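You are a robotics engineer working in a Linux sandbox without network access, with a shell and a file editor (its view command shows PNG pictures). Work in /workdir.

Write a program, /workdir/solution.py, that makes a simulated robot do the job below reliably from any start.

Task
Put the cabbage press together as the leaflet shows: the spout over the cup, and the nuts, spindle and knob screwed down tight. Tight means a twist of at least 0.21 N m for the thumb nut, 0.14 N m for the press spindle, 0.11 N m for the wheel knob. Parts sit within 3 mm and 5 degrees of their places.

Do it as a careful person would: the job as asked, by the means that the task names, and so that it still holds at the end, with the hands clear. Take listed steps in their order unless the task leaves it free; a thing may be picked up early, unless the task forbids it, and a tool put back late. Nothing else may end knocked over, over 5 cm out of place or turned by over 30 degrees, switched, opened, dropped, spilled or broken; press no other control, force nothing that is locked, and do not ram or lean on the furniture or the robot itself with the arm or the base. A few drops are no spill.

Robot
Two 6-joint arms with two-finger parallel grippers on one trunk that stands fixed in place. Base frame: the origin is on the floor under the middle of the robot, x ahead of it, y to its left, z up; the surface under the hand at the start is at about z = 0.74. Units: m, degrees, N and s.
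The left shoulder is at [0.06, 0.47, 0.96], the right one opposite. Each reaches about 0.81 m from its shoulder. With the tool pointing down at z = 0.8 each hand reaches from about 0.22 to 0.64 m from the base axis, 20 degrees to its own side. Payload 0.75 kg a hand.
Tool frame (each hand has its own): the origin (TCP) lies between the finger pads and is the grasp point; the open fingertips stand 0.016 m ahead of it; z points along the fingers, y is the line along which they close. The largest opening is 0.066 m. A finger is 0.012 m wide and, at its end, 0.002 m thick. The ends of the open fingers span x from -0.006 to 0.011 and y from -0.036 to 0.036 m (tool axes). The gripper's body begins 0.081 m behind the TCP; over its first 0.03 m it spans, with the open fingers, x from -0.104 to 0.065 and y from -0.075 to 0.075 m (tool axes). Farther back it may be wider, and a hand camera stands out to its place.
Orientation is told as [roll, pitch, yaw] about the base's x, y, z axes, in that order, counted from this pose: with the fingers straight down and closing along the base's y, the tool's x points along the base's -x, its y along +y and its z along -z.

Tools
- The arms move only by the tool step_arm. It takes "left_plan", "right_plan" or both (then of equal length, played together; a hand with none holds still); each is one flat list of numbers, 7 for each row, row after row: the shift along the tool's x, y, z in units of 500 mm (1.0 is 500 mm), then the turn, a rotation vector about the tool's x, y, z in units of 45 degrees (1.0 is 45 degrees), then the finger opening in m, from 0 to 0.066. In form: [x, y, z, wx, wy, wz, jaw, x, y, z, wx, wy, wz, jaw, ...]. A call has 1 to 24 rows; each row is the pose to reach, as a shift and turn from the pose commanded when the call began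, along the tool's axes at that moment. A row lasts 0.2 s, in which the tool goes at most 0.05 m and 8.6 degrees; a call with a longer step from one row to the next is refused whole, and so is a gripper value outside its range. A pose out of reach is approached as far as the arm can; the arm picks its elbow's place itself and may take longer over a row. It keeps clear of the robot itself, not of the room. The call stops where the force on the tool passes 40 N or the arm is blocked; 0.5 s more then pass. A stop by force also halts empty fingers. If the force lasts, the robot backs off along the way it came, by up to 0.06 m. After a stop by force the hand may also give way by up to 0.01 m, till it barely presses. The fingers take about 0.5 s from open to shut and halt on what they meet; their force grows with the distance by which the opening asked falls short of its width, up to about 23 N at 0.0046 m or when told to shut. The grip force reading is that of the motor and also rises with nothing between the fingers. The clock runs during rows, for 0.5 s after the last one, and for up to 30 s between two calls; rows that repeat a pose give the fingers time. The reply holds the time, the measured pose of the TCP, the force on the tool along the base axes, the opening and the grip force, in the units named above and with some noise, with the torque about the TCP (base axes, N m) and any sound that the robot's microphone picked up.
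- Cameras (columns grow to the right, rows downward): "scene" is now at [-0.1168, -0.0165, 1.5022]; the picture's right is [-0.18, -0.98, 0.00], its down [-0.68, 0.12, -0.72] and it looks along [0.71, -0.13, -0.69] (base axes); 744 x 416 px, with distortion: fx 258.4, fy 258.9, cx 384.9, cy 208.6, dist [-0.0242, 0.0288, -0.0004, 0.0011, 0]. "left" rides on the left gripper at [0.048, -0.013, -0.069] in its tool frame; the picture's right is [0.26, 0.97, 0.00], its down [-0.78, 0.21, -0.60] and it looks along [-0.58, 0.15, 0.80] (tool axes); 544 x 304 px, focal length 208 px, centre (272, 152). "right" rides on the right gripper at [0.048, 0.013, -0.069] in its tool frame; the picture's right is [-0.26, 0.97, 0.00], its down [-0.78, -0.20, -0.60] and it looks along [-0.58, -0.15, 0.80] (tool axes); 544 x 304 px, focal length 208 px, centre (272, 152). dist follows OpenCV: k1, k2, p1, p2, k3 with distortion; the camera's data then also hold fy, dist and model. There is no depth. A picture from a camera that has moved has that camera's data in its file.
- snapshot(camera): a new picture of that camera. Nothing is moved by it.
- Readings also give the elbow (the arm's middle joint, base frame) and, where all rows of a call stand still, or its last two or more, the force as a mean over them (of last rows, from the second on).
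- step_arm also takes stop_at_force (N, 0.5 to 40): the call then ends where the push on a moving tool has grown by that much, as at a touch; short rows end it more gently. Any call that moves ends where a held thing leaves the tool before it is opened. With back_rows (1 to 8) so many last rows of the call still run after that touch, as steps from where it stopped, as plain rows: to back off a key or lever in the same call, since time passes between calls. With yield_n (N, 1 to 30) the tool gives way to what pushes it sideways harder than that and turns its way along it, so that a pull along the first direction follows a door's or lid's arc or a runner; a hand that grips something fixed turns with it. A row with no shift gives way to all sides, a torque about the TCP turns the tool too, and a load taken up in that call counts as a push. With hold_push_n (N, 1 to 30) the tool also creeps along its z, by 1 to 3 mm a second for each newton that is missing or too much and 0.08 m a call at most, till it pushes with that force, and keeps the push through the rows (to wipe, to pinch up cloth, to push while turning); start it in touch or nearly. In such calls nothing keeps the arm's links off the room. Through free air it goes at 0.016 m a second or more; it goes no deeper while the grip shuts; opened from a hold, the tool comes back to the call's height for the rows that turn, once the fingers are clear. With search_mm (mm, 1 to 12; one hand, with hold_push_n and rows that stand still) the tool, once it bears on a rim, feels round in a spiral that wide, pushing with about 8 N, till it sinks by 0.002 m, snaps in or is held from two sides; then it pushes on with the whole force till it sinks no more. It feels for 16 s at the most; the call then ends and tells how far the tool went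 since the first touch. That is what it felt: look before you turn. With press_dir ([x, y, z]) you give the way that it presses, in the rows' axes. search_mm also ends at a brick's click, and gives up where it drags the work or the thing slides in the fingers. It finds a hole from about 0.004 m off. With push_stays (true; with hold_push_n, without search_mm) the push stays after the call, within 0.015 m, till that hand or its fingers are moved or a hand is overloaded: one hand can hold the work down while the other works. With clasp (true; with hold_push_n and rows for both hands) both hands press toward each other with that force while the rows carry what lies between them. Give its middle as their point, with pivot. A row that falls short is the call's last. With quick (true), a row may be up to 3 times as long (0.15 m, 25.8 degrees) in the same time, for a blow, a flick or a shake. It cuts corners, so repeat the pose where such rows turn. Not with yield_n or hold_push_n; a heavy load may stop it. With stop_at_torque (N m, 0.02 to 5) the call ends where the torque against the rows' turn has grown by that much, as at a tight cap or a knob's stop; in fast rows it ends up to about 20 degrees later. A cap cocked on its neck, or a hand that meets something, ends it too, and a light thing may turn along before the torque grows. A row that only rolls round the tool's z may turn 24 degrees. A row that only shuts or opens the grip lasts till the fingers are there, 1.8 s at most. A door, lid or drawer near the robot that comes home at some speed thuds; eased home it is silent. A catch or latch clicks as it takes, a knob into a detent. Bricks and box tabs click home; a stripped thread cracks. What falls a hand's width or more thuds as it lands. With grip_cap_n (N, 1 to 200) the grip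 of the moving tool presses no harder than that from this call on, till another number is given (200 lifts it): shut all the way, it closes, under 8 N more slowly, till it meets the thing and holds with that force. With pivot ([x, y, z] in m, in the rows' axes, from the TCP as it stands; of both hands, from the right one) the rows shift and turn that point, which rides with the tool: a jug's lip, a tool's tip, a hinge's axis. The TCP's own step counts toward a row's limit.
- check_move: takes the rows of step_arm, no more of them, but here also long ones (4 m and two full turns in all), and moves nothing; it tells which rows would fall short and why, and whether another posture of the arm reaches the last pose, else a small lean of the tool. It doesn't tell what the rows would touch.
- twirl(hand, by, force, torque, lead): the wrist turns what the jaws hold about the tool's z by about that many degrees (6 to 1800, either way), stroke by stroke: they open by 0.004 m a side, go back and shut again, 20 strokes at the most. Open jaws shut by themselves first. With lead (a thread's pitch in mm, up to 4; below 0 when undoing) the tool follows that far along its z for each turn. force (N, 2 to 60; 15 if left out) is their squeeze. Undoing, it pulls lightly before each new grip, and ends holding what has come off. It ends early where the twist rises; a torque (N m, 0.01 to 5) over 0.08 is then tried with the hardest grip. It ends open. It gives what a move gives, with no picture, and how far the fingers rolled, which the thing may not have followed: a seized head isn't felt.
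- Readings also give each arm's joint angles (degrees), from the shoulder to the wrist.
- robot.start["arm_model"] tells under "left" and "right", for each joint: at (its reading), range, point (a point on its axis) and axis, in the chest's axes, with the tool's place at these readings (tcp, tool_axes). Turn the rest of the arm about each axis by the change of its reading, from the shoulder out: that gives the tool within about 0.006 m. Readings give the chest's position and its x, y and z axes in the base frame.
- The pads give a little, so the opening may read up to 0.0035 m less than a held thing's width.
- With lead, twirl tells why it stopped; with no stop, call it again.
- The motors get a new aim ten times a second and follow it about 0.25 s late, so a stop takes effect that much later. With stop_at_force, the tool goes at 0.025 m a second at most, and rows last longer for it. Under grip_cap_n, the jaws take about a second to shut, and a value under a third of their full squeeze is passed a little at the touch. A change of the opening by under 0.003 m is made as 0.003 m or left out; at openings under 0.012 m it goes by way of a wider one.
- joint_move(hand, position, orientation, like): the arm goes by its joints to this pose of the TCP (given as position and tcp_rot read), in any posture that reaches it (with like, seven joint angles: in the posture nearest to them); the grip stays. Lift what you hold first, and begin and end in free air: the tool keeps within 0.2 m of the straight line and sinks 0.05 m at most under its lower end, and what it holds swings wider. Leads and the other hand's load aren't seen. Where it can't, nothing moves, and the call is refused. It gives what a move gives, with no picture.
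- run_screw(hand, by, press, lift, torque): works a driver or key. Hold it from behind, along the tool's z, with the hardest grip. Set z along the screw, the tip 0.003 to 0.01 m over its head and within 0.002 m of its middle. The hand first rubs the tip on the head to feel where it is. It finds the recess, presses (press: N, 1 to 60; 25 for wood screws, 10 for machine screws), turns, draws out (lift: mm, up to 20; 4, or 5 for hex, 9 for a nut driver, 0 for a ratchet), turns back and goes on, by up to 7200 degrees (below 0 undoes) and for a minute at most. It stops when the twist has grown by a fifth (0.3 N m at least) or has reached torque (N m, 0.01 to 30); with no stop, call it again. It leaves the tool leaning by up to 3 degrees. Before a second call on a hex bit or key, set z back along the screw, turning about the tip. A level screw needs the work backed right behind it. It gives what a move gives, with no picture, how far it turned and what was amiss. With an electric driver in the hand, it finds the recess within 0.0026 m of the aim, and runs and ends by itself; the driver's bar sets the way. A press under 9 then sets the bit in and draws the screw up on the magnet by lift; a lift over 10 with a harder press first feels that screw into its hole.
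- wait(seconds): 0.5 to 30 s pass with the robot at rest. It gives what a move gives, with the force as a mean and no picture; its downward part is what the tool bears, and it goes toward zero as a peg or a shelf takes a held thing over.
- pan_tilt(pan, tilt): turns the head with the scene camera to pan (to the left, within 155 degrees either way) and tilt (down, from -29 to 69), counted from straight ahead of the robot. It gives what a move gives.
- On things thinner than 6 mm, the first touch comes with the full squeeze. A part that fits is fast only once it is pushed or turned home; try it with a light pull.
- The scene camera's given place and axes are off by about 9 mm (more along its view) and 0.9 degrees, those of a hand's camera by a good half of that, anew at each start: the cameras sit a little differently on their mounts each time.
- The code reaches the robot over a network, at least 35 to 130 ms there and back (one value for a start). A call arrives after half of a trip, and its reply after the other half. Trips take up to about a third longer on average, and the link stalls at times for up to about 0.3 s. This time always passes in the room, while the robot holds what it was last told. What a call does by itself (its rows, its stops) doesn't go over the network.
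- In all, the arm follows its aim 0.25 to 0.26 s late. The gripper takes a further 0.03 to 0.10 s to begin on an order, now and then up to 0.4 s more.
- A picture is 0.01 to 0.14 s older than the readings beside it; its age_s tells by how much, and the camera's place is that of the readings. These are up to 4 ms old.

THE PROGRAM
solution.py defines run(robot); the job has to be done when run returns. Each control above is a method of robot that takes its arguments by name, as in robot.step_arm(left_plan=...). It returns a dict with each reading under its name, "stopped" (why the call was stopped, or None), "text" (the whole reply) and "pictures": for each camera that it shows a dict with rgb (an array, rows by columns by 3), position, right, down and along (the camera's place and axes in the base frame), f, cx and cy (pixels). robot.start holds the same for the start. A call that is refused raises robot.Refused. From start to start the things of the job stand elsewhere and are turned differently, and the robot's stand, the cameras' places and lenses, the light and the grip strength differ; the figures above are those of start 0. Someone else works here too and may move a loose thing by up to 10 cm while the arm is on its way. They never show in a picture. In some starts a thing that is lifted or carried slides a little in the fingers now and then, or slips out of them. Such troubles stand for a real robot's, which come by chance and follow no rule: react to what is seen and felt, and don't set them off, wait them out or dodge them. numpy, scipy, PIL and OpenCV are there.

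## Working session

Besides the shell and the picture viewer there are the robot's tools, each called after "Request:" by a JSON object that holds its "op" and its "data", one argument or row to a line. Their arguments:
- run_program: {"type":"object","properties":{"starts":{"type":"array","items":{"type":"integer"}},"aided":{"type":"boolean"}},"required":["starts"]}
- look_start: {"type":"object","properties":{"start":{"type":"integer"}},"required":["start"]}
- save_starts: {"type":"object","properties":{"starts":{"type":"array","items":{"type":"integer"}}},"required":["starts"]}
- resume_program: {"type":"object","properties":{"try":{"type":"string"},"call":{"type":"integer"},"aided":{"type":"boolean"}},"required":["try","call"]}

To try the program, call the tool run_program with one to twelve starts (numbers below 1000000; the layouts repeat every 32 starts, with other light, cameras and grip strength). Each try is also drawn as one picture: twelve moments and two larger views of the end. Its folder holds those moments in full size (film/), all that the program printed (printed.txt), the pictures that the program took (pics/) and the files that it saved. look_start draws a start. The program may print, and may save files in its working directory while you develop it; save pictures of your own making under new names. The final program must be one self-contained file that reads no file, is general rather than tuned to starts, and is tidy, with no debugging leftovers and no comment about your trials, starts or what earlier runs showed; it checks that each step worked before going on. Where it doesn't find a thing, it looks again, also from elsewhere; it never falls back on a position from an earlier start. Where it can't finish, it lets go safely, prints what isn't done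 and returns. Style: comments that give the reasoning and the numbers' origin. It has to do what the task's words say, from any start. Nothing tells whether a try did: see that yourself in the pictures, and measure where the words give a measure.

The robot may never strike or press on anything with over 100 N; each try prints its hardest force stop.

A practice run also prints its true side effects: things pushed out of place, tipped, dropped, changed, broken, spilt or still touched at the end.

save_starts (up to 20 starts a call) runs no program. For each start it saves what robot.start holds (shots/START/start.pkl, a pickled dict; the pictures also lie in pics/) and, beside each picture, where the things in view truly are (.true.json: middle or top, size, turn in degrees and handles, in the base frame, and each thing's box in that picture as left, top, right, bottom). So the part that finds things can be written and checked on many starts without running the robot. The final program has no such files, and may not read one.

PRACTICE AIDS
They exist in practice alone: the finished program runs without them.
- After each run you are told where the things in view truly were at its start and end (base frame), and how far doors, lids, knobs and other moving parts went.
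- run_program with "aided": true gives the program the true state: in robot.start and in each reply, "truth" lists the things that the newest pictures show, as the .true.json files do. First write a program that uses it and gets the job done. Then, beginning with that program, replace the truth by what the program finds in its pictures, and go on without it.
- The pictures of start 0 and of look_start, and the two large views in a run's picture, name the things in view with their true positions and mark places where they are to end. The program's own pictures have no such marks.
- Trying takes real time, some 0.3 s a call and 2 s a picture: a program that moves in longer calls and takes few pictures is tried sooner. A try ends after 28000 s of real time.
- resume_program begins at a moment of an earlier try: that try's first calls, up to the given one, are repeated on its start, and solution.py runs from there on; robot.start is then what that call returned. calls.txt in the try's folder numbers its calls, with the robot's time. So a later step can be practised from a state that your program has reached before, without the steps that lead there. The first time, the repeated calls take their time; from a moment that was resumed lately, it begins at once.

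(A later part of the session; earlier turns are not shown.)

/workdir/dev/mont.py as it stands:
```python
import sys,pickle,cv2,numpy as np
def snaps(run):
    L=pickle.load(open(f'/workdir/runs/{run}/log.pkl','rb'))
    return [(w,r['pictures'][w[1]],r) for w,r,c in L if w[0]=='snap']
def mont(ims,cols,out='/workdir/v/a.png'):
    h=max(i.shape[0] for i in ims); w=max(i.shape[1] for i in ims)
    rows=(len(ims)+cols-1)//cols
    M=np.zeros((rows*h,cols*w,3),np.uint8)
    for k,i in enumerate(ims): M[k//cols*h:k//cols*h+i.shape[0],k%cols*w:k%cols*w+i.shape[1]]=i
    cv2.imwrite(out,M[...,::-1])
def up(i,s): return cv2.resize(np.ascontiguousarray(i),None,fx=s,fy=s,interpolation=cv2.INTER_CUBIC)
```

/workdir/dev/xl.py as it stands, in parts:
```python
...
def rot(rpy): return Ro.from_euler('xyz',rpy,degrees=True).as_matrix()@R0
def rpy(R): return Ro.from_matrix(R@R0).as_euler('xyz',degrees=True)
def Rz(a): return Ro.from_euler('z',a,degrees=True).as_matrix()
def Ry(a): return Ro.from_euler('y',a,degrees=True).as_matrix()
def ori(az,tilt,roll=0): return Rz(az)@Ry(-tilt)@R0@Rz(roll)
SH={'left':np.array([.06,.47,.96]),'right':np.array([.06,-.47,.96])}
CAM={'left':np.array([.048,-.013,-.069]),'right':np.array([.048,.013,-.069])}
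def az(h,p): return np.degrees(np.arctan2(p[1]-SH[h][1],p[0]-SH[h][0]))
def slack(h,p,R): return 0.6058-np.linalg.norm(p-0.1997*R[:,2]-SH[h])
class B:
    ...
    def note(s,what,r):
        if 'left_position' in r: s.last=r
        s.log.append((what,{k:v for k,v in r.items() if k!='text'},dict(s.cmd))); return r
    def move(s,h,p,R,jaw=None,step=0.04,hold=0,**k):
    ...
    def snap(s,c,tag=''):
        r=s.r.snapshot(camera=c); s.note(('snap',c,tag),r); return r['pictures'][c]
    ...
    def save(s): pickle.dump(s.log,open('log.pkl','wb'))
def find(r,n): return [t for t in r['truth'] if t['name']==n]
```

View /workdir/v/a.png

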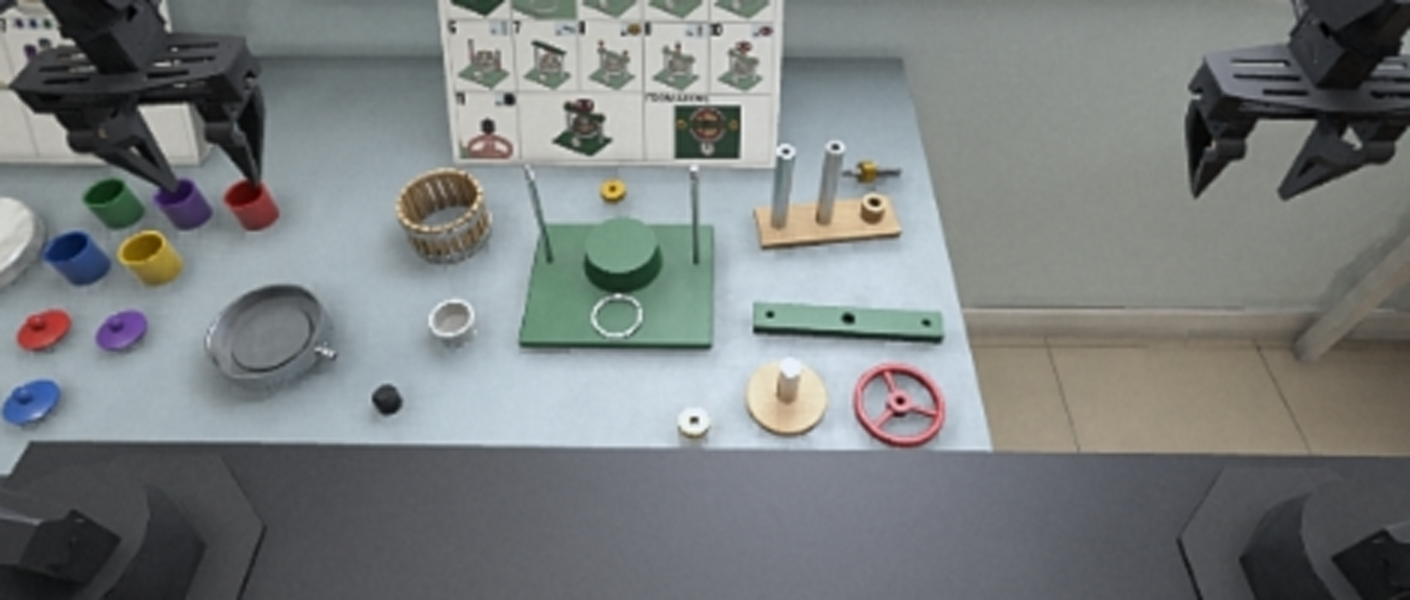

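```bash
cd /workdir; cat >> dev/xl.py <<'E'
LINK=[np.array(v) for v in ([0,0,0],[0,0,0],[0.0595,0,0.3],[0,0,0.2],[0,0,0.1],[0,0,0.1047])]
def fk(h,q):
    s=-1 if h=='left' else 1
    AX=[np.array(v,float) for v in ([0,0,s],[0,1,0],[0,1,0],[0,0,s],[0,1,0],[0,0,s])]
    p=SH[h].copy(); R=np.eye(3); ps=[];axs=[]
    for l,a,t in zip(LINK,AX,q):
        p=p+R@l; ps.append(p); axs.append(R@a); R=R@Ro.from_rotvec(a*np.radians(t)).as_matrix()
    return p+R@np.array([0,0,0.095]),R,np.array(ps),np.array(axs)
def ik(h,p,R):
    s=-1 if h=='left' else 1
    w=p-0.1997*R[:,2]-SH[h]; a=np.arctan2(w[1],w[0]); r=np.hypot(w[0],w[1]); d=np.linalg.norm(w)
    l1=np.hypot(.0595,.3); o=np.arctan2(.0595,.3); c=(d*d-l1*l1-.09)/(2*l1*.3)
    if c>1: return None
    e=np.arccos(c); q2=np.arctan2(r,w[2])-np.arctan2(.3*np.sin(e),l1+.3*np.cos(e))-o; q3=e+o
    M=(Rz(np.degrees(a))@Ry(np.degrees(q2+q3))).T@R
    x,y,z=Ro.from_matrix(M).as_euler('ZYZ',degrees=True)
    if abs(x)>90: x-=180*np.sign(x); y=-y; z-=180*np.sign(z)
    return np.array([s*np.degrees(a),np.degrees(q2),np.degrees(q3),s*x,y,s*z])
def q6(r,h): return np.delete(np.array(r[h+'_joint angles']),2)
E
cat > solution.py <<'E'
import sys; sys.path.insert(0,'/workdir/dev')
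from xl import *
def run(robot):
    b=B(robot); T=robot.start
    def c(n,i=0): return np.array(find(T,n)[i]['centre'])
    rng=np.random.default_rng(int(c('juice pan')[1]*1000))
    home={'left':[0.3,0.4,1.05],'right':[0.3,-0.4,1.05]}
    for h in home: b.move(h,home[h],ori(0,0))
    b.note('pt',robot.pan_tilt(pan=0,tilt=50)); b.snap('scene')
    t=c('press base')*[1,1,0]+[0,0,0.76]
    for h in home:
        n=0; roll=0
        while n<22:
            a=az(h,t)+rng.uniform(-35,35); tilt=rng.uniform(-8,45); ro=np.clip(roll+rng.uniform(-50,50),-110,110)
            R=ori(a,tilt,ro); d=R@np.array([-np.sin(0.36),-CAM[h][1]*5,np.cos(0.36)])
            p=t+rng.normal(0,0.015,3)-rng.uniform(0.23,0.36)*d-R@CAM[h]
            body=p[:,None]+R@np.array([[x,y,-0.081] for x in(-.104,.065) for y in(-.075,.075)]).T
            q=ik(h,p,R)
            if slack(h,p,R)<0.012 or p[2]<0.94 or body[2].min()<0.94 or p[0]>t[0]+0.08 or q[4]<20 or q[4]>115 or abs(q[5])>150: continue
            roll=ro; n+=1
            b.move(h,p,R,hold=1); b.snap(h,'cal')
        b.move(h,home[h],ori(az(h,t),0))
    b.save()
E
python3 - <<'E'
import sys; sys.path.insert(0,'dev')
from xl import *
L=pickle.load(open('runs/006_start7/log.pkl','rb'))
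for w,r,c in L[5:70:12]:
    if w[0]=='move':
        h=w[1]; q=q6(r,h); p,R,_,_=fk(h,q); print(h,q,(p-r[h+'_position'])*1e3,rpy(R)-r[h+'_tcp_rot'],ik(h,np.array(r[h+'_position']),rot(r[h+'_tcp_rot']))-q)
E
```

```text
left [  3.3  12.2 116.6  -2.7  68.    5.6] [-0.0274 -0.1328  0.1533] [-0.026   0.0225 -0.1186] [-0.0253  0.012   0.0154 -0.0017 -0.0437  0.0926]
left [ 44.4   2.8 117.3   2.4  38.4  -2. ] [-0.1338  0.4138 -0.9282] [ 0.0563  0.1725 -0.0276] [ 0.0069 -0.0979 -0.0292  0.0732 -0.0446 -0.0265]
right [ 61.    6.9 130.    0.5  13.2  -0.6] [-0.098  -0.0727  0.2123] [-0.0509 -0.0006  0.1306] [-0.0002  0.0494 -0.0133 -0.0605 -0.0358  0.1718]
right [ 49.9 -14.  129.3  -2.6  35.3   4.7] [ 0.0235 -0.234  -0.4983] [-0.0469  0.1373  0.0403] [ 0.0215 -0.0731  0.0136  0.0125 -0.0788  0.0421]
```

Request:
{"op": "run_program", "data": {
  "starts": [39,33,2],
  "aided": true
}}

```text
start 39: the program ran to its end; ended at 99 s after 94 calls; force stops 0; side effects: none; picture: runs/009_start39/film.png
truly, at the start (base frame, m): juice cup middle [0.356, 0.288, 0.753], turned 63.0 degrees; juice pan middle [0.335, 0.474, 0.755], turned -17.0 degrees; slatted press basket middle [0.497, 0.325, 0.771], turned 174.0 degrees; press plunger middle [0.276, -0.071, 0.772], turned -90.0 degrees; column sleeve middle [0.506, -0.073, 0.812], turned -83.0 degrees; column sleeve middle [0.513, -0.128, 0.812], turned -83.0 degrees; cross beam middle [0.367, -0.142, 0.748], turned -93.0 degrees; hand wheel middle [0.269, -0.186, 0.747], turned -107.0 degrees; thumb nut middle [0.559, 0.132, 0.747], turned 41.0 degrees; thumb nut middle [0.244, 0.024, 0.747], turned -93.0 degrees; press spindle middle [0.593, -0.195, 0.753], turned 23.0 degrees; wheel knob middle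 [0.266, 0.339, 0.751], turned 47.0 degrees; peg board middle [0.514, -0.133, 0.758], turned -83.0 degrees; press base middle [0.419, 0.11, 0.823], turned -90.0 degrees
truly, at the end (base frame, m): juice cup middle [0.356, 0.288, 0.753], turned 63.0 degrees; juice pan middle [0.335, 0.474, 0.755], turned -17.0 degrees; slatted press basket middle [0.497, 0.325, 0.771], turned 174.0 degrees; press plunger middle [0.276, -0.071, 0.772], turned -90.0 degrees; column sleeve middle [0.506, -0.073, 0.812], turned -83.0 degrees; column sleeve middle [0.513, -0.128, 0.812], turned -83.0 degrees; cross beam middle [0.367, -0.142, 0.748], turned -93.0 degrees; hand wheel middle [0.269, -0.186, 0.747], turned -107.0 degrees; thumb nut middle [0.559, 0.132, 0.747], turned 41.0 degrees; thumb nut middle [0.244, 0.024, 0.747], turned -93.0 degrees; press spindle middle [0.593, -0.195, 0.753], turned 23.0 degrees; wheel knob middle [0.266, 0.339, 0.751], turned 47.0 degrees; purple pot lid middle [0.347, 0.655, 0.755], turned -90.0 degrees; red dip pot middle [0.52, 0.57, 0.762], turned -90.0 degrees; yellow dip pot middle [0.435, 0.655, 0.762], turned -90.0 degrees; press base middle [0.419, 0.11, 0.823], turned -90.0 degrees
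4] w 0.066 0.1 None
move right [ 0.363  -0.0397  0.9603] slack 0.107 err mm [ 2.2538 -0.3879 -5.4146] deg [-0.5  0.3  0.3] F [9.0, 10.5, 0.6] w 0.066 0.1 None
move right [ 0.3851 -0.0341  1.0106] slack 0.053 err mm [ 0.4321 -2.8918 -0.1528] deg [-0.3  0.3 -0.6] F [-9.5, -11.2, -4.3] w 0.066 0.1 None
move right [0.2626 0.0133 0.9446] slack 0.171 err mm [ 3.151  -0.5291 -5.9808] deg [-0.9 -0.1  0.4] F [4.5, 9.9, -1.0] w 0.066 0.0 None
move right [0.3064 0.0407 0.9446] slack 0.134 err mm [-3.293  -2.1172  0.593 ] deg [-0.4 -0.4  0.8] F [-4.1, -9.4, -1.4] w 0.066 0.0 None
move right [0.3173 0.0488 0.9587] slack 0.063 err mm [-2.6724 -2.1187  1.239 ] deg [-0.4 -0.  -0.3] F [-6.2, -12.8, -2.1] w 0.066 0.1 None
move right [ 0.3658 -0.0177  1.0129] slack 0.051 err mm [  0.4246   1.4924 -11.1431] deg [-1.1  0.8 -0.2] F [4.6, 6.6, -1.3] w 0.066 0.1 None
move right [ 0.2629 -0.0254  0.9631] slack 0.191 err mm [ 2.1023  1.8604 -1.9333] deg [-0.7 -0.1  0.1] F [6.0, 9.4, -0.5] w 0.066 0.1 None
move right [0.2293 0.096  0.9652] slack 0.085 err mm [ 0.2056 -2.7987 -0.2655] deg [-0.7 -0.6 -0.1] F [-1.7, -14.0, -1.2] w 0.066 0.0 None
move right [0.282  0.014  0.9477] slack 0.178 err mm [ 1.3631  0.2971 -5.7302] deg [-0.9 -0.  -0.6] F [3.5, 10.2, -1.0] w 0.066 0.1 None
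move right [0.308  0.0504 0.9612] slack 0.095 err mm [-4.0733 -1.2924  0.3625] deg [-0.3 -0.3 -0. ] F [-5.4, -11.6, -2.5] w 0.066 0.0 None
move right [0.3195 0.0724 0.9409] slack 0.072 err mm [-4.1557  0.3051  0.4103] deg [-0.7 -0.4  0.8] F [-5.5, -12.0, -1.9] w 0.066 0.2 None
move right [0.3092 0.0197 0.9665] slack 0.124 err mm [-0.0492  1.8225 -6.0353] deg [-0.5  0.3 -0. ] F [6.6, 11.7, -1.0] w 0.066 0.1 None
move right [0.2669 0.008  0.9815] slack 0.173 err mm [-0.9478  0.9557 -4.7996] deg [-0.8  0.1  0.2] F [4.5, 10.6, -0.9] w 0.066 0.1 None
move right [0.3185 0.0247 0.9529] slack 0.141 err mm [-5.3559 -3.9244 -1.618 ] deg [-0.3  0.  -0.2] F [-6.8, -9.0, -0.6] w 0.066 0.0 None
move right [0.2703 0.0609 0.9454] slack 0.130 err mm [-0.841  -2.7314 -0.6912] deg [-0.6 -0.2  0.2] F [-2.2, -10.1, 0.2] w 0.066 0.1 None
move right [0.2978 0.0412 0.9797] slack 0.081 err mm [-2.3805 -0.2238  0.28  ] deg [-0.2 -0.1 -0. ] F [-6.5, -12.2, -2.7] w 0.066 0.0 None
move right [0.3095 0.0459 0.9437] slack 0.061 err mm [ 1.5496 -1.4211 -0.1662] deg [-0.3  0.  -0.7] F [-5.7, -14.0, -1.9] w 0.066 0.1 None
move right [ 0.3  -0.4   1.05] slack 0.223 err mm [-1.   3.3 -0.9] deg [ 1.   0.1 -0.2] F [6.5, 2.3, 3.5] w 0.066 0.1 None

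start 33: the program ran to its end; ended at 93 s after 94 calls; force stops 0; side effects: none; picture: runs/009_start33/film.png
truly, at the start (base frame, m): juice cup middle [0.327, 0.082, 0.753], turned 43.0 degrees; juice pan middle [0.358, 0.271, 0.755], turned 130.0 degrees; slatted press basket middle [0.534, 0.207, 0.771], turned -111.0 degrees; press plunger middle [0.314, -0.159, 0.772], turned -13.0 degrees; column sleeve middle [0.58, -0.162, 0.812], turned -107.0 degrees; column sleeve middle [0.564, -0.214, 0.812], turned -107.0 degrees; cross beam middle [0.441, -0.254, 0.748], turned -90.0 degrees; hand wheel middle [0.359, -0.292, 0.747], turned 90.0 degrees; thumb nut middle [0.261, -0.037, 0.747], turned 67.0 degrees; thumb nut middle [0.327, -0.053, 0.747], turned -167.0 degrees; press spindle middle [0.623, -0.172, 0.753], turned 25.0 degrees; wheel knob middle [0.471, 0.396, 0.751], turned -175.0 degrees; press base middle [0.469, 0.01, 0.823], turned -90.0 degrees; peg board middle [0.562, -0.219, 0.758], turned -107.0 degrees
truly, at the end (base frame, m): juice cup middle [0.327, 0.082, 0.753], turned 43.0 degrees; juice pan middle [0.358, 0.271, 0.755], turned 130.0 degrees; slatted press basket middle [0.534, 0.207, 0.771], turned -111.0 degrees; press plunger middle [0.314, -0.159, 0.772], turned -13.0 degrees; column sleeve middle [0.58, -0.162, 0.812], turned -107.0 degrees; column sleeve middle [0.564, -0.214, 0.812], turned -107.0 degrees; cross beam middle [0.441, -0.254, 0.748], turned -90.0 degrees; hand wheel middle [0.359, -0.292, 0.747], turned 90.0 degrees; thumb nut middle [0.261, -0.037, 0.747], turned 67.0 degrees; thumb nut middle [0.327, -0.053, 0.747], turned -167.0 degrees; press spindle middle [0.623, -0.172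, 0.753], turned 25.0 degrees; wheel knob middle [0.471, 0.396, 0.751], turned -175.0 degrees; purple pot lid middle [0.397, 0.555, 0.755], turned -90.0 degrees; blue pot lid middle [0.31, 0.605, 0.755], turned -90.0 degrees; yellow dip pot middle [0.485, 0.555, 0.762], turned -90.0 degrees; red pot lid middle [0.397, 0.64, 0.755], turned -90.0 degrees
one
move right [ 0.3502 -0.031   0.9887] slack 0.134 err mm [ 1.3227 -4.4641 -1.9169] deg [-0.6 -0.  -0.1] F [-4.0, -7.5, -2.0] w 0.066 0.1 None
move right [ 0.4035 -0.0161  0.9753] slack 0.070 err mm [-1.0156 -1.1044 -1.1246] deg [-0.3 -0.1 -0.4] F [-8.3, -11.2, -2.2] w 0.066 0.1 None
move right [0.3758 0.0086 0.9842] slack 0.059 err mm [-1.7198 -0.9788 -0.0907] deg [-0.5 -0.   0.1] F [-6.6, -11.7, -2.2] w 0.066 0.1 None
move right [ 0.3246 -0.0804  0.9975] slack 0.191 err mm [-0.1057  0.2109 -4.4698] deg [-0.7  0.2 -0.2] F [5.2, 8.5, 1.2] w 0.066 0.0 None
move right [ 0.3269 -0.0395  0.9866] slack 0.128 err mm [-0.3177 -3.8615 -0.7454] deg [-0.4  0.1 -0.6] F [-4.0, -9.1, -1.2] w 0.066 0.0 None
move right [ 0.3639 -0.1548  0.9838] slack 0.222 err mm [ 1.0041  1.3884 -2.1908] deg [-0.5  0.5  0.1] F [7.0, 3.9, -0.1] w 0.066 0.1 None
move right [ 0.4004 -0.0588  0.9931] slack 0.106 err mm [-1.8753 -4.2947 -0.4577] deg [-0.1  0.1  0.3] F [-7.1, -8.4, -1.5] w 0.066 0.0 None
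move right [0.3023 0.028  0.9622] slack 0.103 err mm [-3.4442 -2.0036 -2.6972] deg [-0.5 -0.4  0.2] F [-1.9, -10.7, -0.4] w 0.066 0.1 None
move right [ 0.3974 -0.0675  0.961 ] slack 0.092 err mm [-1.4256 -0.6006 -0.865 ] deg [-0.5  0.  -0.1] F [-8.6, -8.0, -1.7] w 0.066 0.1 None
move right [ 0.4168 -0.1206  0.9497] slack 0.114 err mm [ 0.7206  0.4718 -6.8934] deg [-0.9  0.6 -0.2] F [9.3, 7.9, 0.0] w 0.066 0.1 None
move right [ 0.3533 -0.0976  0.9632] slack 0.160 err mm [ 2.7783 -2.2272 -5.4999] deg [-0.8  0.4 -0. ] F [7.2, 9.0, 0.3] w 0.066 0.1 None
move right [ 0.3142 -0.0344  0.9659] slack 0.135 err mm [ 1.8479 -2.6999 -0.1824] deg [-0.4 -0.2 -0.1] F [-3.4, -8.9, -1.1] w 0.066 0.0 None
move right [ 0.392  -0.0038  1.0008] slack 0.046 err mm [ 0.0349 -1.0668 -0.2082] deg [-0.4 -0.  -0.1] F [-8.0, -11.2, -3.7] w 0.066 0.0 None
move right [ 0.3506 -0.0119  0.9524] slack 0.126 err mm [ 0.4468 -1.3348 -9.6152] deg [-1.3  0.3  0.1] F [6.7, 10.0, 0.1] w 0.066 0.1 None
move right [ 0.4122 -0.0225  0.9541] slack 0.074 err mm [ 0.3884 -3.249   1.1122] deg [-0.5  0.2 -0.2] F [-8.1, -10.0, -1.6] w 0.066 0.1 None
move right [0.3489 0.0479 0.9909] slack 0.023 err mm [0.7865 0.3498 1.0765] deg [-0.4  0.   0.3] F [-8.0, -15.9, -3.7] w 0.066 0.0 None
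move right [0.3362 0.016  0.9908] slack 0.042 err mm [  3.0571   1.1977 -12.1121] deg [-1.4  0.4 -0.6] F [6.1, 9.9, -0.6] w 0.066 0.1 None
move right [ 0.3  -0.4   1.05] slack 0.223 err mm [3.3 0.5 1.5] deg [ 0.5 -0.  -0.2] F [5.4, 1.8, 1.8] w 0.066 0.0 None

start 2: the program ran to its end; ended at 97 s after 94 calls; force stops 0; side effects: none; picture: runs/009_start2/film.png
truly, at the start (base frame, m): juice cup middle [0.323, 0.076, 0.753], turned 69.0 degrees; juice pan middle [0.383, 0.302, 0.755], turned -107.0 degrees; slatted press basket middle [0.436, 0.493, 0.771], turned 7.0 degrees; press plunger middle [0.302, -0.124, 0.772], turned 69.0 degrees; column sleeve middle [0.533, -0.114, 0.812], turned -84.0 degrees; column sleeve middle [0.539, -0.169, 0.812], turned -84.0 degrees; cross beam middle [0.467, -0.202, 0.748], turned -89.0 degrees; hand wheel middle [0.347, -0.295, 0.747], turned 163.0 degrees; thumb nut middle [0.396, -0.146, 0.747], turned -96.0 degrees; thumb nut middle [0.307, -0.015, 0.747], turned 118.0 degrees; press spindle middle [0.599, -0.207, 0.753], turned -100.0 degrees; wheel knob middle [0.302, 0.176, 0.751], turned 77.0 degrees; peg board middle [0.54, -0.174, 0.758], turned -84.0 degrees; press base middle [0.469, 0.06, 0.823], turned -90.0 degrees
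truly, at the end (base frame, m): juice cup middle [0.323, 0.076, 0.753], turned 69.0 degrees; juice pan middle [0.383, 0.302, 0.755], turned -107.0 degrees; slatted press basket middle [0.436, 0.493, 0.771], turned 7.0 degrees; press plunger middle [0.302, -0.124, 0.772], turned 69.0 degrees; column sleeve middle [0.533, -0.114, 0.812], turned -84.0 degrees; column sleeve middle [0.539, -0.169, 0.812], turned -84.0 degrees; cross beam middle [0.467, -0.202, 0.748], turned -89.0 degrees; hand wheel middle [0.347, -0.295, 0.747], turned 163.0 degrees; thumb nut middle [0.396, -0.146, 0.747], turned -96.0 degrees; thumb nut middle [0.307, -0.015, 0.747], turned 118.0 degrees; press spindle middle [0.599, -0.207, 0.753], turned -100.0 degrees; wheel knob middle [0.302, 0.176, 0.751], turned 77.0 degrees; purple pot lid middle [0.397, 0.605, 0.755], turned -90.0 degrees; blue pot lid middle [0.31, 0.655, 0.755], turned -90.0 degrees; yellow dip pot middle [0.485, 0.605, 0.762], turned -90.0 degrees; red dip pot middle [0.57, 0.52, 0.762], turned -90.0 degrees
.066 0.1 None
move right [0.3528 0.0561 0.9655] slack 0.022 err mm [ 1.6501 -1.3044  0.4674] deg [-0.5 -0.1  0.4] F [-7.3, -15.7, -3.3] w 0.066 0.0 None
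move right [0.3789 0.0167 0.9461] slack 0.057 err mm [  1.7996   0.1284 -10.5225] deg [-1.1  0.3 -0.5] F [8.8, 14.7, -0.4] w 0.066 0.2 None
move right [ 0.3896 -0.0308  0.9865] slack 0.094 err mm [ 0.3803  1.0401 -8.3673] deg [-0.8  0.2 -0.2] F [9.0, 10.4, 0.8] w 0.066 0.0 None
move right [0.353  0.0385 0.9917] slack 0.075 err mm [-0.1199 -2.2035  0.1633] deg [-0.5 -0.6  0.2] F [-5.7, -12.3, -3.2] w 0.066 0.0 None
move right [ 0.3755 -0.0403  0.9478] slack 0.151 err mm [ 0.0675  2.0063 -6.8541] deg [-0.7  0.3 -0.3] F [6.9, 8.3, -1.0] w 0.066 0.1 None
move right [ 0.3841 -0.0553  0.9488] slack 0.159 err mm [-1.4141  2.6258 -7.1009] deg [-0.7  0.7  0.1] F [7.3, 8.9, -1.2] w 0.066 0.1 None
move right [0.3962 0.0503 0.9799] slack 0.013 err mm [ 2.4659 -0.5707 -0.2096] deg [-0.4 -0.1  0.4] F [-9.5, -14.8, -4.7] w 0.066 0.0 None
move right [0.3954 0.0021 0.9574] slack 0.063 err mm [  0.6871   1.6009 -10.272 ] deg [-1.   0.4 -0.3] F [9.7, 12.2, -0.1] w 0.066 0.0 None
move right [ 0.3646 -0.0046  0.991 ] slack 0.085 err mm [ 1.2838  0.0285 -8.7771] deg [-0.8  0.2  0.4] F [9.0, 10.1, 0.6] w 0.066 0.1 None
move right [0.3239 0.083  0.9513] slack 0.032 err mm [-2.0236 -0.4117 -1.1302] deg [-0.5 -0.1  0.6] F [-5.1, -15.1, -1.9] w 0.066 0.0 None
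move right [ 0.3925 -0.081   0.9451] slack 0.160 err mm [ 0.2856  3.0014 -5.6721] deg [-0.6  0.2 -0.1] F [6.7, 8.8, -1.9] w 0.066 0.1 None
move right [ 0.3754 -0.0841  0.9949] slack 0.143 err mm [-2.471  -0.3791 -9.3325] deg [-1.1  0.6  0.1] F [-0.6, 0.6, -5.1] w 0.066 0.0 None
move right [0.3189 0.0431 0.9624] slack 0.079 err mm [ 1.1366 -2.207   0.1937] deg [-0.6 -0.3 -0. ] F [-2.6, -8.3, 0.1] w 0.066 0.0 None
move right [ 0.3493 -0.1017  0.949 ] slack 0.226 err mm [ 0.05    2.1534 -4.1982] deg [-0.3  0.2 -0.3] F [5.9, 6.6, -1.2] w 0.066 0.0 None
move right [0.3692 0.0348 0.9799] slack 0.057 err mm [ 0.5075 -0.6788 -0.3426] deg [-0.1 -0.2  0.3] F [-6.2, -11.9, -3.1] w 0.066 0.1 None
move right [ 0.3816 -0.0167  0.985 ] slack 0.100 err mm [-0.2151  2.4347 -8.9608] deg [-1.2  0.2  0.4] F [8.3, 10.3, 0.5] w 0.066 0.0 None
move right [ 0.3826 -0.0305  0.963 ] slack 0.141 err mm [-0.1262  1.6457 -7.1296] deg [-1.1  0.5  0.1] F [8.0, 8.8, 0.0] w 0.066 0.0 None
move right [ 0.3  -0.4   1.05] slack 0.223 err mm [-0.2  3.2 -0.4] deg [ 0.9 -0.3 -0.4] F [5.6, 1.9, 2.6] w 0.066 0.0 None
```

```bash
mkdir -p /workdir/src; cd /workdir; cat > src/a_geometry.py <<'E'
import cv2
import numpy as np
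from scipy.ndimage import map_coordinates
from scipy.spatial.transform import Rotation

# ----------------------------------------------------------------------------
# Geometry. Lengths are in m, a pose is a 4 x 4 matrix in the robot's base frame.
# ----------------------------------------------------------------------------

MM = 0.001
DEG = np.pi / 180
EX, EY, EZ = np.eye(3)
TABLE = 0.74                             # height of the work surface, from the task


def unit(v):
    return v / (np.linalg.norm(v, axis=-1, keepdims=True) + 1e-12)


def size(v):
    return float(np.linalg.norm(v))


def wrap(angle):
    return (angle + np.pi) % (2 * np.pi) - np.pi


def turn(vector):
    """The rotation matrix of a rotation vector."""
    return cv2.Rodrigues(np.asarray(vector, float))[0]


def turn_of(matrix):
    return Rotation.from_matrix(matrix[:3, :3]).as_rotvec()


def pose(place=(0, 0, 0), axes=np.eye(3)):
    T = np.eye(4)
    T[:3, :3], T[:3, 3] = axes, place
    return T


def inverse(T):
    return pose(-T[:3, :3].T @ T[:3, 3], T[:3, :3].T)


def carry(T, points):
    return np.asarray(points) @ T[:3, :3].T + T[:3, 3]


def nudged(T, step):
    """T shifted by step[:3] and turned by step[3:] about its own origin, in outer axes."""
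    return pose(T[:3, 3] + step[:3], turn(step[3:]) @ T[:3, :3])


def shifted(T, shift):
    return pose(T[:3, 3] + shift, T[:3, :3])


def step_between(A, B):
    """The step for which nudged(A, step) is B."""
    return np.r_[B[:3, 3] - A[:3, 3], turn_of(B[:3, :3] @ A[:3, :3].T)]


def standing(x, y, yaw=0.0, z=TABLE):
    return pose((x, y, z), turn(yaw * EZ))


def yaw_of(T):
    return np.arctan2(T[1, 0], T[0, 0])


def lean_of(T):
    return np.arccos(np.clip(T[2, 2], -1, 1))


def slab(start, way, low, high):
    """The stretch of each ray that lies between two parallel planes."""
    way = np.where(np.abs(way) < 1e-9, 1e-9, way)
    a, b = (low - start) / way, (high - start) / way
    return np.minimum(a, b), np.maximum(a, b)


class Round:
    """A cylinder, cone or tube about its z axis; the measures are given in mm.

    edges names the outlines that show well in pictures: t top rim, b bottom rim,
    i and j top and bottom rim of the bore, s the two flanks.
    """

    def __init__(self, stuff, radius, z0, z1, edges='tbs', bore=0, top=None, at=(0, 0), axes=np.eye(3)):
        self.stuff, self.edges = stuff, edges
        self.r0, self.r1, self.bore = radius * MM, (top or radius) * MM, bore * MM
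        self.z0, self.z1 = z0 * MM, z1 * MM
        self.frame = pose(np.r_[at, 0, 0][:3] * MM, axes)

    def outline(self, eye, spacing):
        """Points on the edges and flanks as seen from eye, each with its tangent."""
        rims = dict(t=(self.r1, self.z1), b=(self.r0, self.z0), i=(self.bore, self.z1), j=(self.bore, self.z0))
        for kind in self.edges:
            if kind in rims:
                r, z = rims[kind]
                a = np.linspace(0, 2 * np.pi, int(np.clip(2 * np.pi * r / spacing, 12, 90)), endpoint=False)
                yield np.c_[r * np.cos(a), r * np.sin(a), z + 0 * a], np.c_[-np.sin(a), np.cos(a), 0 * a]
                continue
            slope = (self.r1 - self.r0) / (self.z1 - self.z0)
            ratio = (self.r0 + slope * (eye[2] - self.z0)) / (size(eye[:2]) + 1e-9)
            if abs(ratio) < 1:
                n = int(np.clip((self.z1 - self.z0) / spacing, 3, 40))
                z = self.z0 + (np.arange(n) + 0.5) / n * (self.z1 - self.z0)
                for a in np.arctan2(eye[1], eye[0]) + np.array([1, -1]) * np.arccos(ratio):
                    out = np.array([np.cos(a), np.sin(a), 0])
                    yield (np.outer(self.r0 + slope * (z - self.z0), out) + np.outer(z, EZ),
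                           np.tile(unit(slope * out + EZ), (n, 1)))

    def cast(self, eye, rays):
        """How far each ray goes till it meets the solid, and the number of the face met."""
        def within(r, slope):
            r_eye, r_way = r + slope * (eye[2] - self.z0), slope * rays[:, 2]
            a = np.maximum(rays[:, 0] ** 2 + rays[:, 1] ** 2 - r_way ** 2, 1e-9)
            b = rays[:, :2] @ eye[:2] - r_eye * r_way
            d = b * b - a * (eye[:2] @ eye[:2] - r_eye ** 2)
            root = np.sqrt(np.abs(d))
            return np.where(d > 0, (-b - root) / a, np.inf), np.where(d > 0, (-b + root) / a, -np.inf)

        near, far = slab(eye[2], rays[:, 2], self.z0, self.z1)
        enter, leave = within(self.r0, (self.r1 - self.r0) / (self.z1 - self.z0))
        face, near, far = (enter > near).astype(int), np.maximum(near, enter), np.minimum(far, leave)
        if self.bore:
            enter, leave = within(self.bore, 0)
            hollow = (near > enter) & (near < leave)
            face, near = np.where(hollow, 2, face), np.where(hollow, leave, near)
        return np.where((near < far) & (near > 0), near, np.inf), face

    def distance(self, points):
        r = np.hypot(points[..., 0], points[..., 1])
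        across = np.maximum(r - max(self.r0, self.r1), self.bore - r if self.bore else -1)
        along = np.maximum(self.z0 - points[..., 2], points[..., 2] - self.z1)
        return np.hypot(np.maximum(across, 0), np.maximum(along, 0)) + np.minimum(np.maximum(across, along), 0)


class Block:
    """A box, given in mm; edges as for Round, with s for the upright ones."""

    def __init__(self, stuff, xs, ys, zs, edges='tbs'):
        self.stuff, self.edges, self.frame = stuff, edges, np.eye(4)
        self.low, self.high = np.array([xs, ys, zs]).T * MM

    def outline(self, eye, spacing):
        (x0, y0, z0), (x1, y1, z1) = self.low, self.high
        ring = [(x0, y0), (x1, y0), (x1, y1), (x0, y1)]
        for a, b in zip(ring, ring[1:] + ring[:1]):
            lines = dict(t=((*a, z1), (*b, z1)), b=((*a, z0), (*b, z0)), s=((*a, z0), (*a, z1)))
            for p, q in (np.array(lines[kind]) for kind in self.edges):
                n = int(np.clip(size(q - p) / spacing, 2, 40))
                yield p + np.outer((np.arange(n) + 1) / (n + 1), q - p), np.tile(unit(q - p), (n, 1))

    def cast(self, eye, rays):
        near, far = slab(eye, rays, self.low, self.high)
        face, near, far = near.argmax(1), near.max(1), far.min(1)
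        return np.where((near < far) & (near > 0), near, np.inf), face

    def distance(self, points):
        out = np.maximum(self.low - points, points - self.high)
        return np.linalg.norm(np.maximum(out, 0), axis=-1) + np.minimum(out.max(-1), 0)
E
cat > dev/proto.py <<'E'
import sys; sys.path[:0]=['/workdir/dev','/workdir/src']
from a_geometry import *
import pickle
from mont import *
np.set_printoptions(precision=3,suppress=True,linewidth=170)
def campose(p):
    M=np.array([p['right'],p['down'],p['along']]).T; U,_,V=np.linalg.svd(M)
    return pose(p['position'],U@V)
def proj(T,p,P):
    Q=carry(inverse(T),P); return Q[:,:2]/Q[:,2:]*p['f']+[p['cx']-0.5,p['cy']-0.5]
def pnp(p,P,uv):
    K=np.array([[p['f'],0,p['cx']-.5],[0,p['f'],p['cy']-.5],[0,0,1]]); T=inverse(campose(p))
    ok,r,t=cv2.solvePnP(np.array(P,float),np.array(uv,float),K,None,turn_of(T).reshape(3,1).copy(),T[:3,3].reshape(3,1).copy(),True)
    return inverse(pose(t.ravel(),turn(r.ravel())))
def draw(p,T,things,s=3,col=(255,0,255)):
    im=up(p['rgb'],s)
    for solids,F in things:
        for so in solids:
            G=F@so.frame; eye=carry(inverse(G),T[:3,3])
            for P,t in so.outline(eye,0.004):
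                W=carry(G,P); W=W[carry(inverse(T),W)[:,2]>0.01]
                for u in proj(T,p,W): cv2.circle(im,tuple(((u+0.5)*s-0.5).round().astype(int)),1,col,-1)
    return im
E
python3 - <<'E'
import sys; sys.path.insert(0,'dev')
from proto import *
S=snaps('009_start39')
base=[Block('green',(-112,60),(-105,105),(0,12)),Round('green',42,12,42,top=38),Round('steel',28.5,12,16,'ti',bore=24.5,at=(-75,0))]+[Round('steel',4,12,167,'ts',at=(0,y)) for y in(-86,86)]
F=standing(0.419+0.026,0.11)
mont([draw(p,campose(p),[(base,F)],2)[:420,150:950] for w,p,r in [S[i] for i in (1,2,3,25,26,27)]],2)
E
```

```text
(no output)
```

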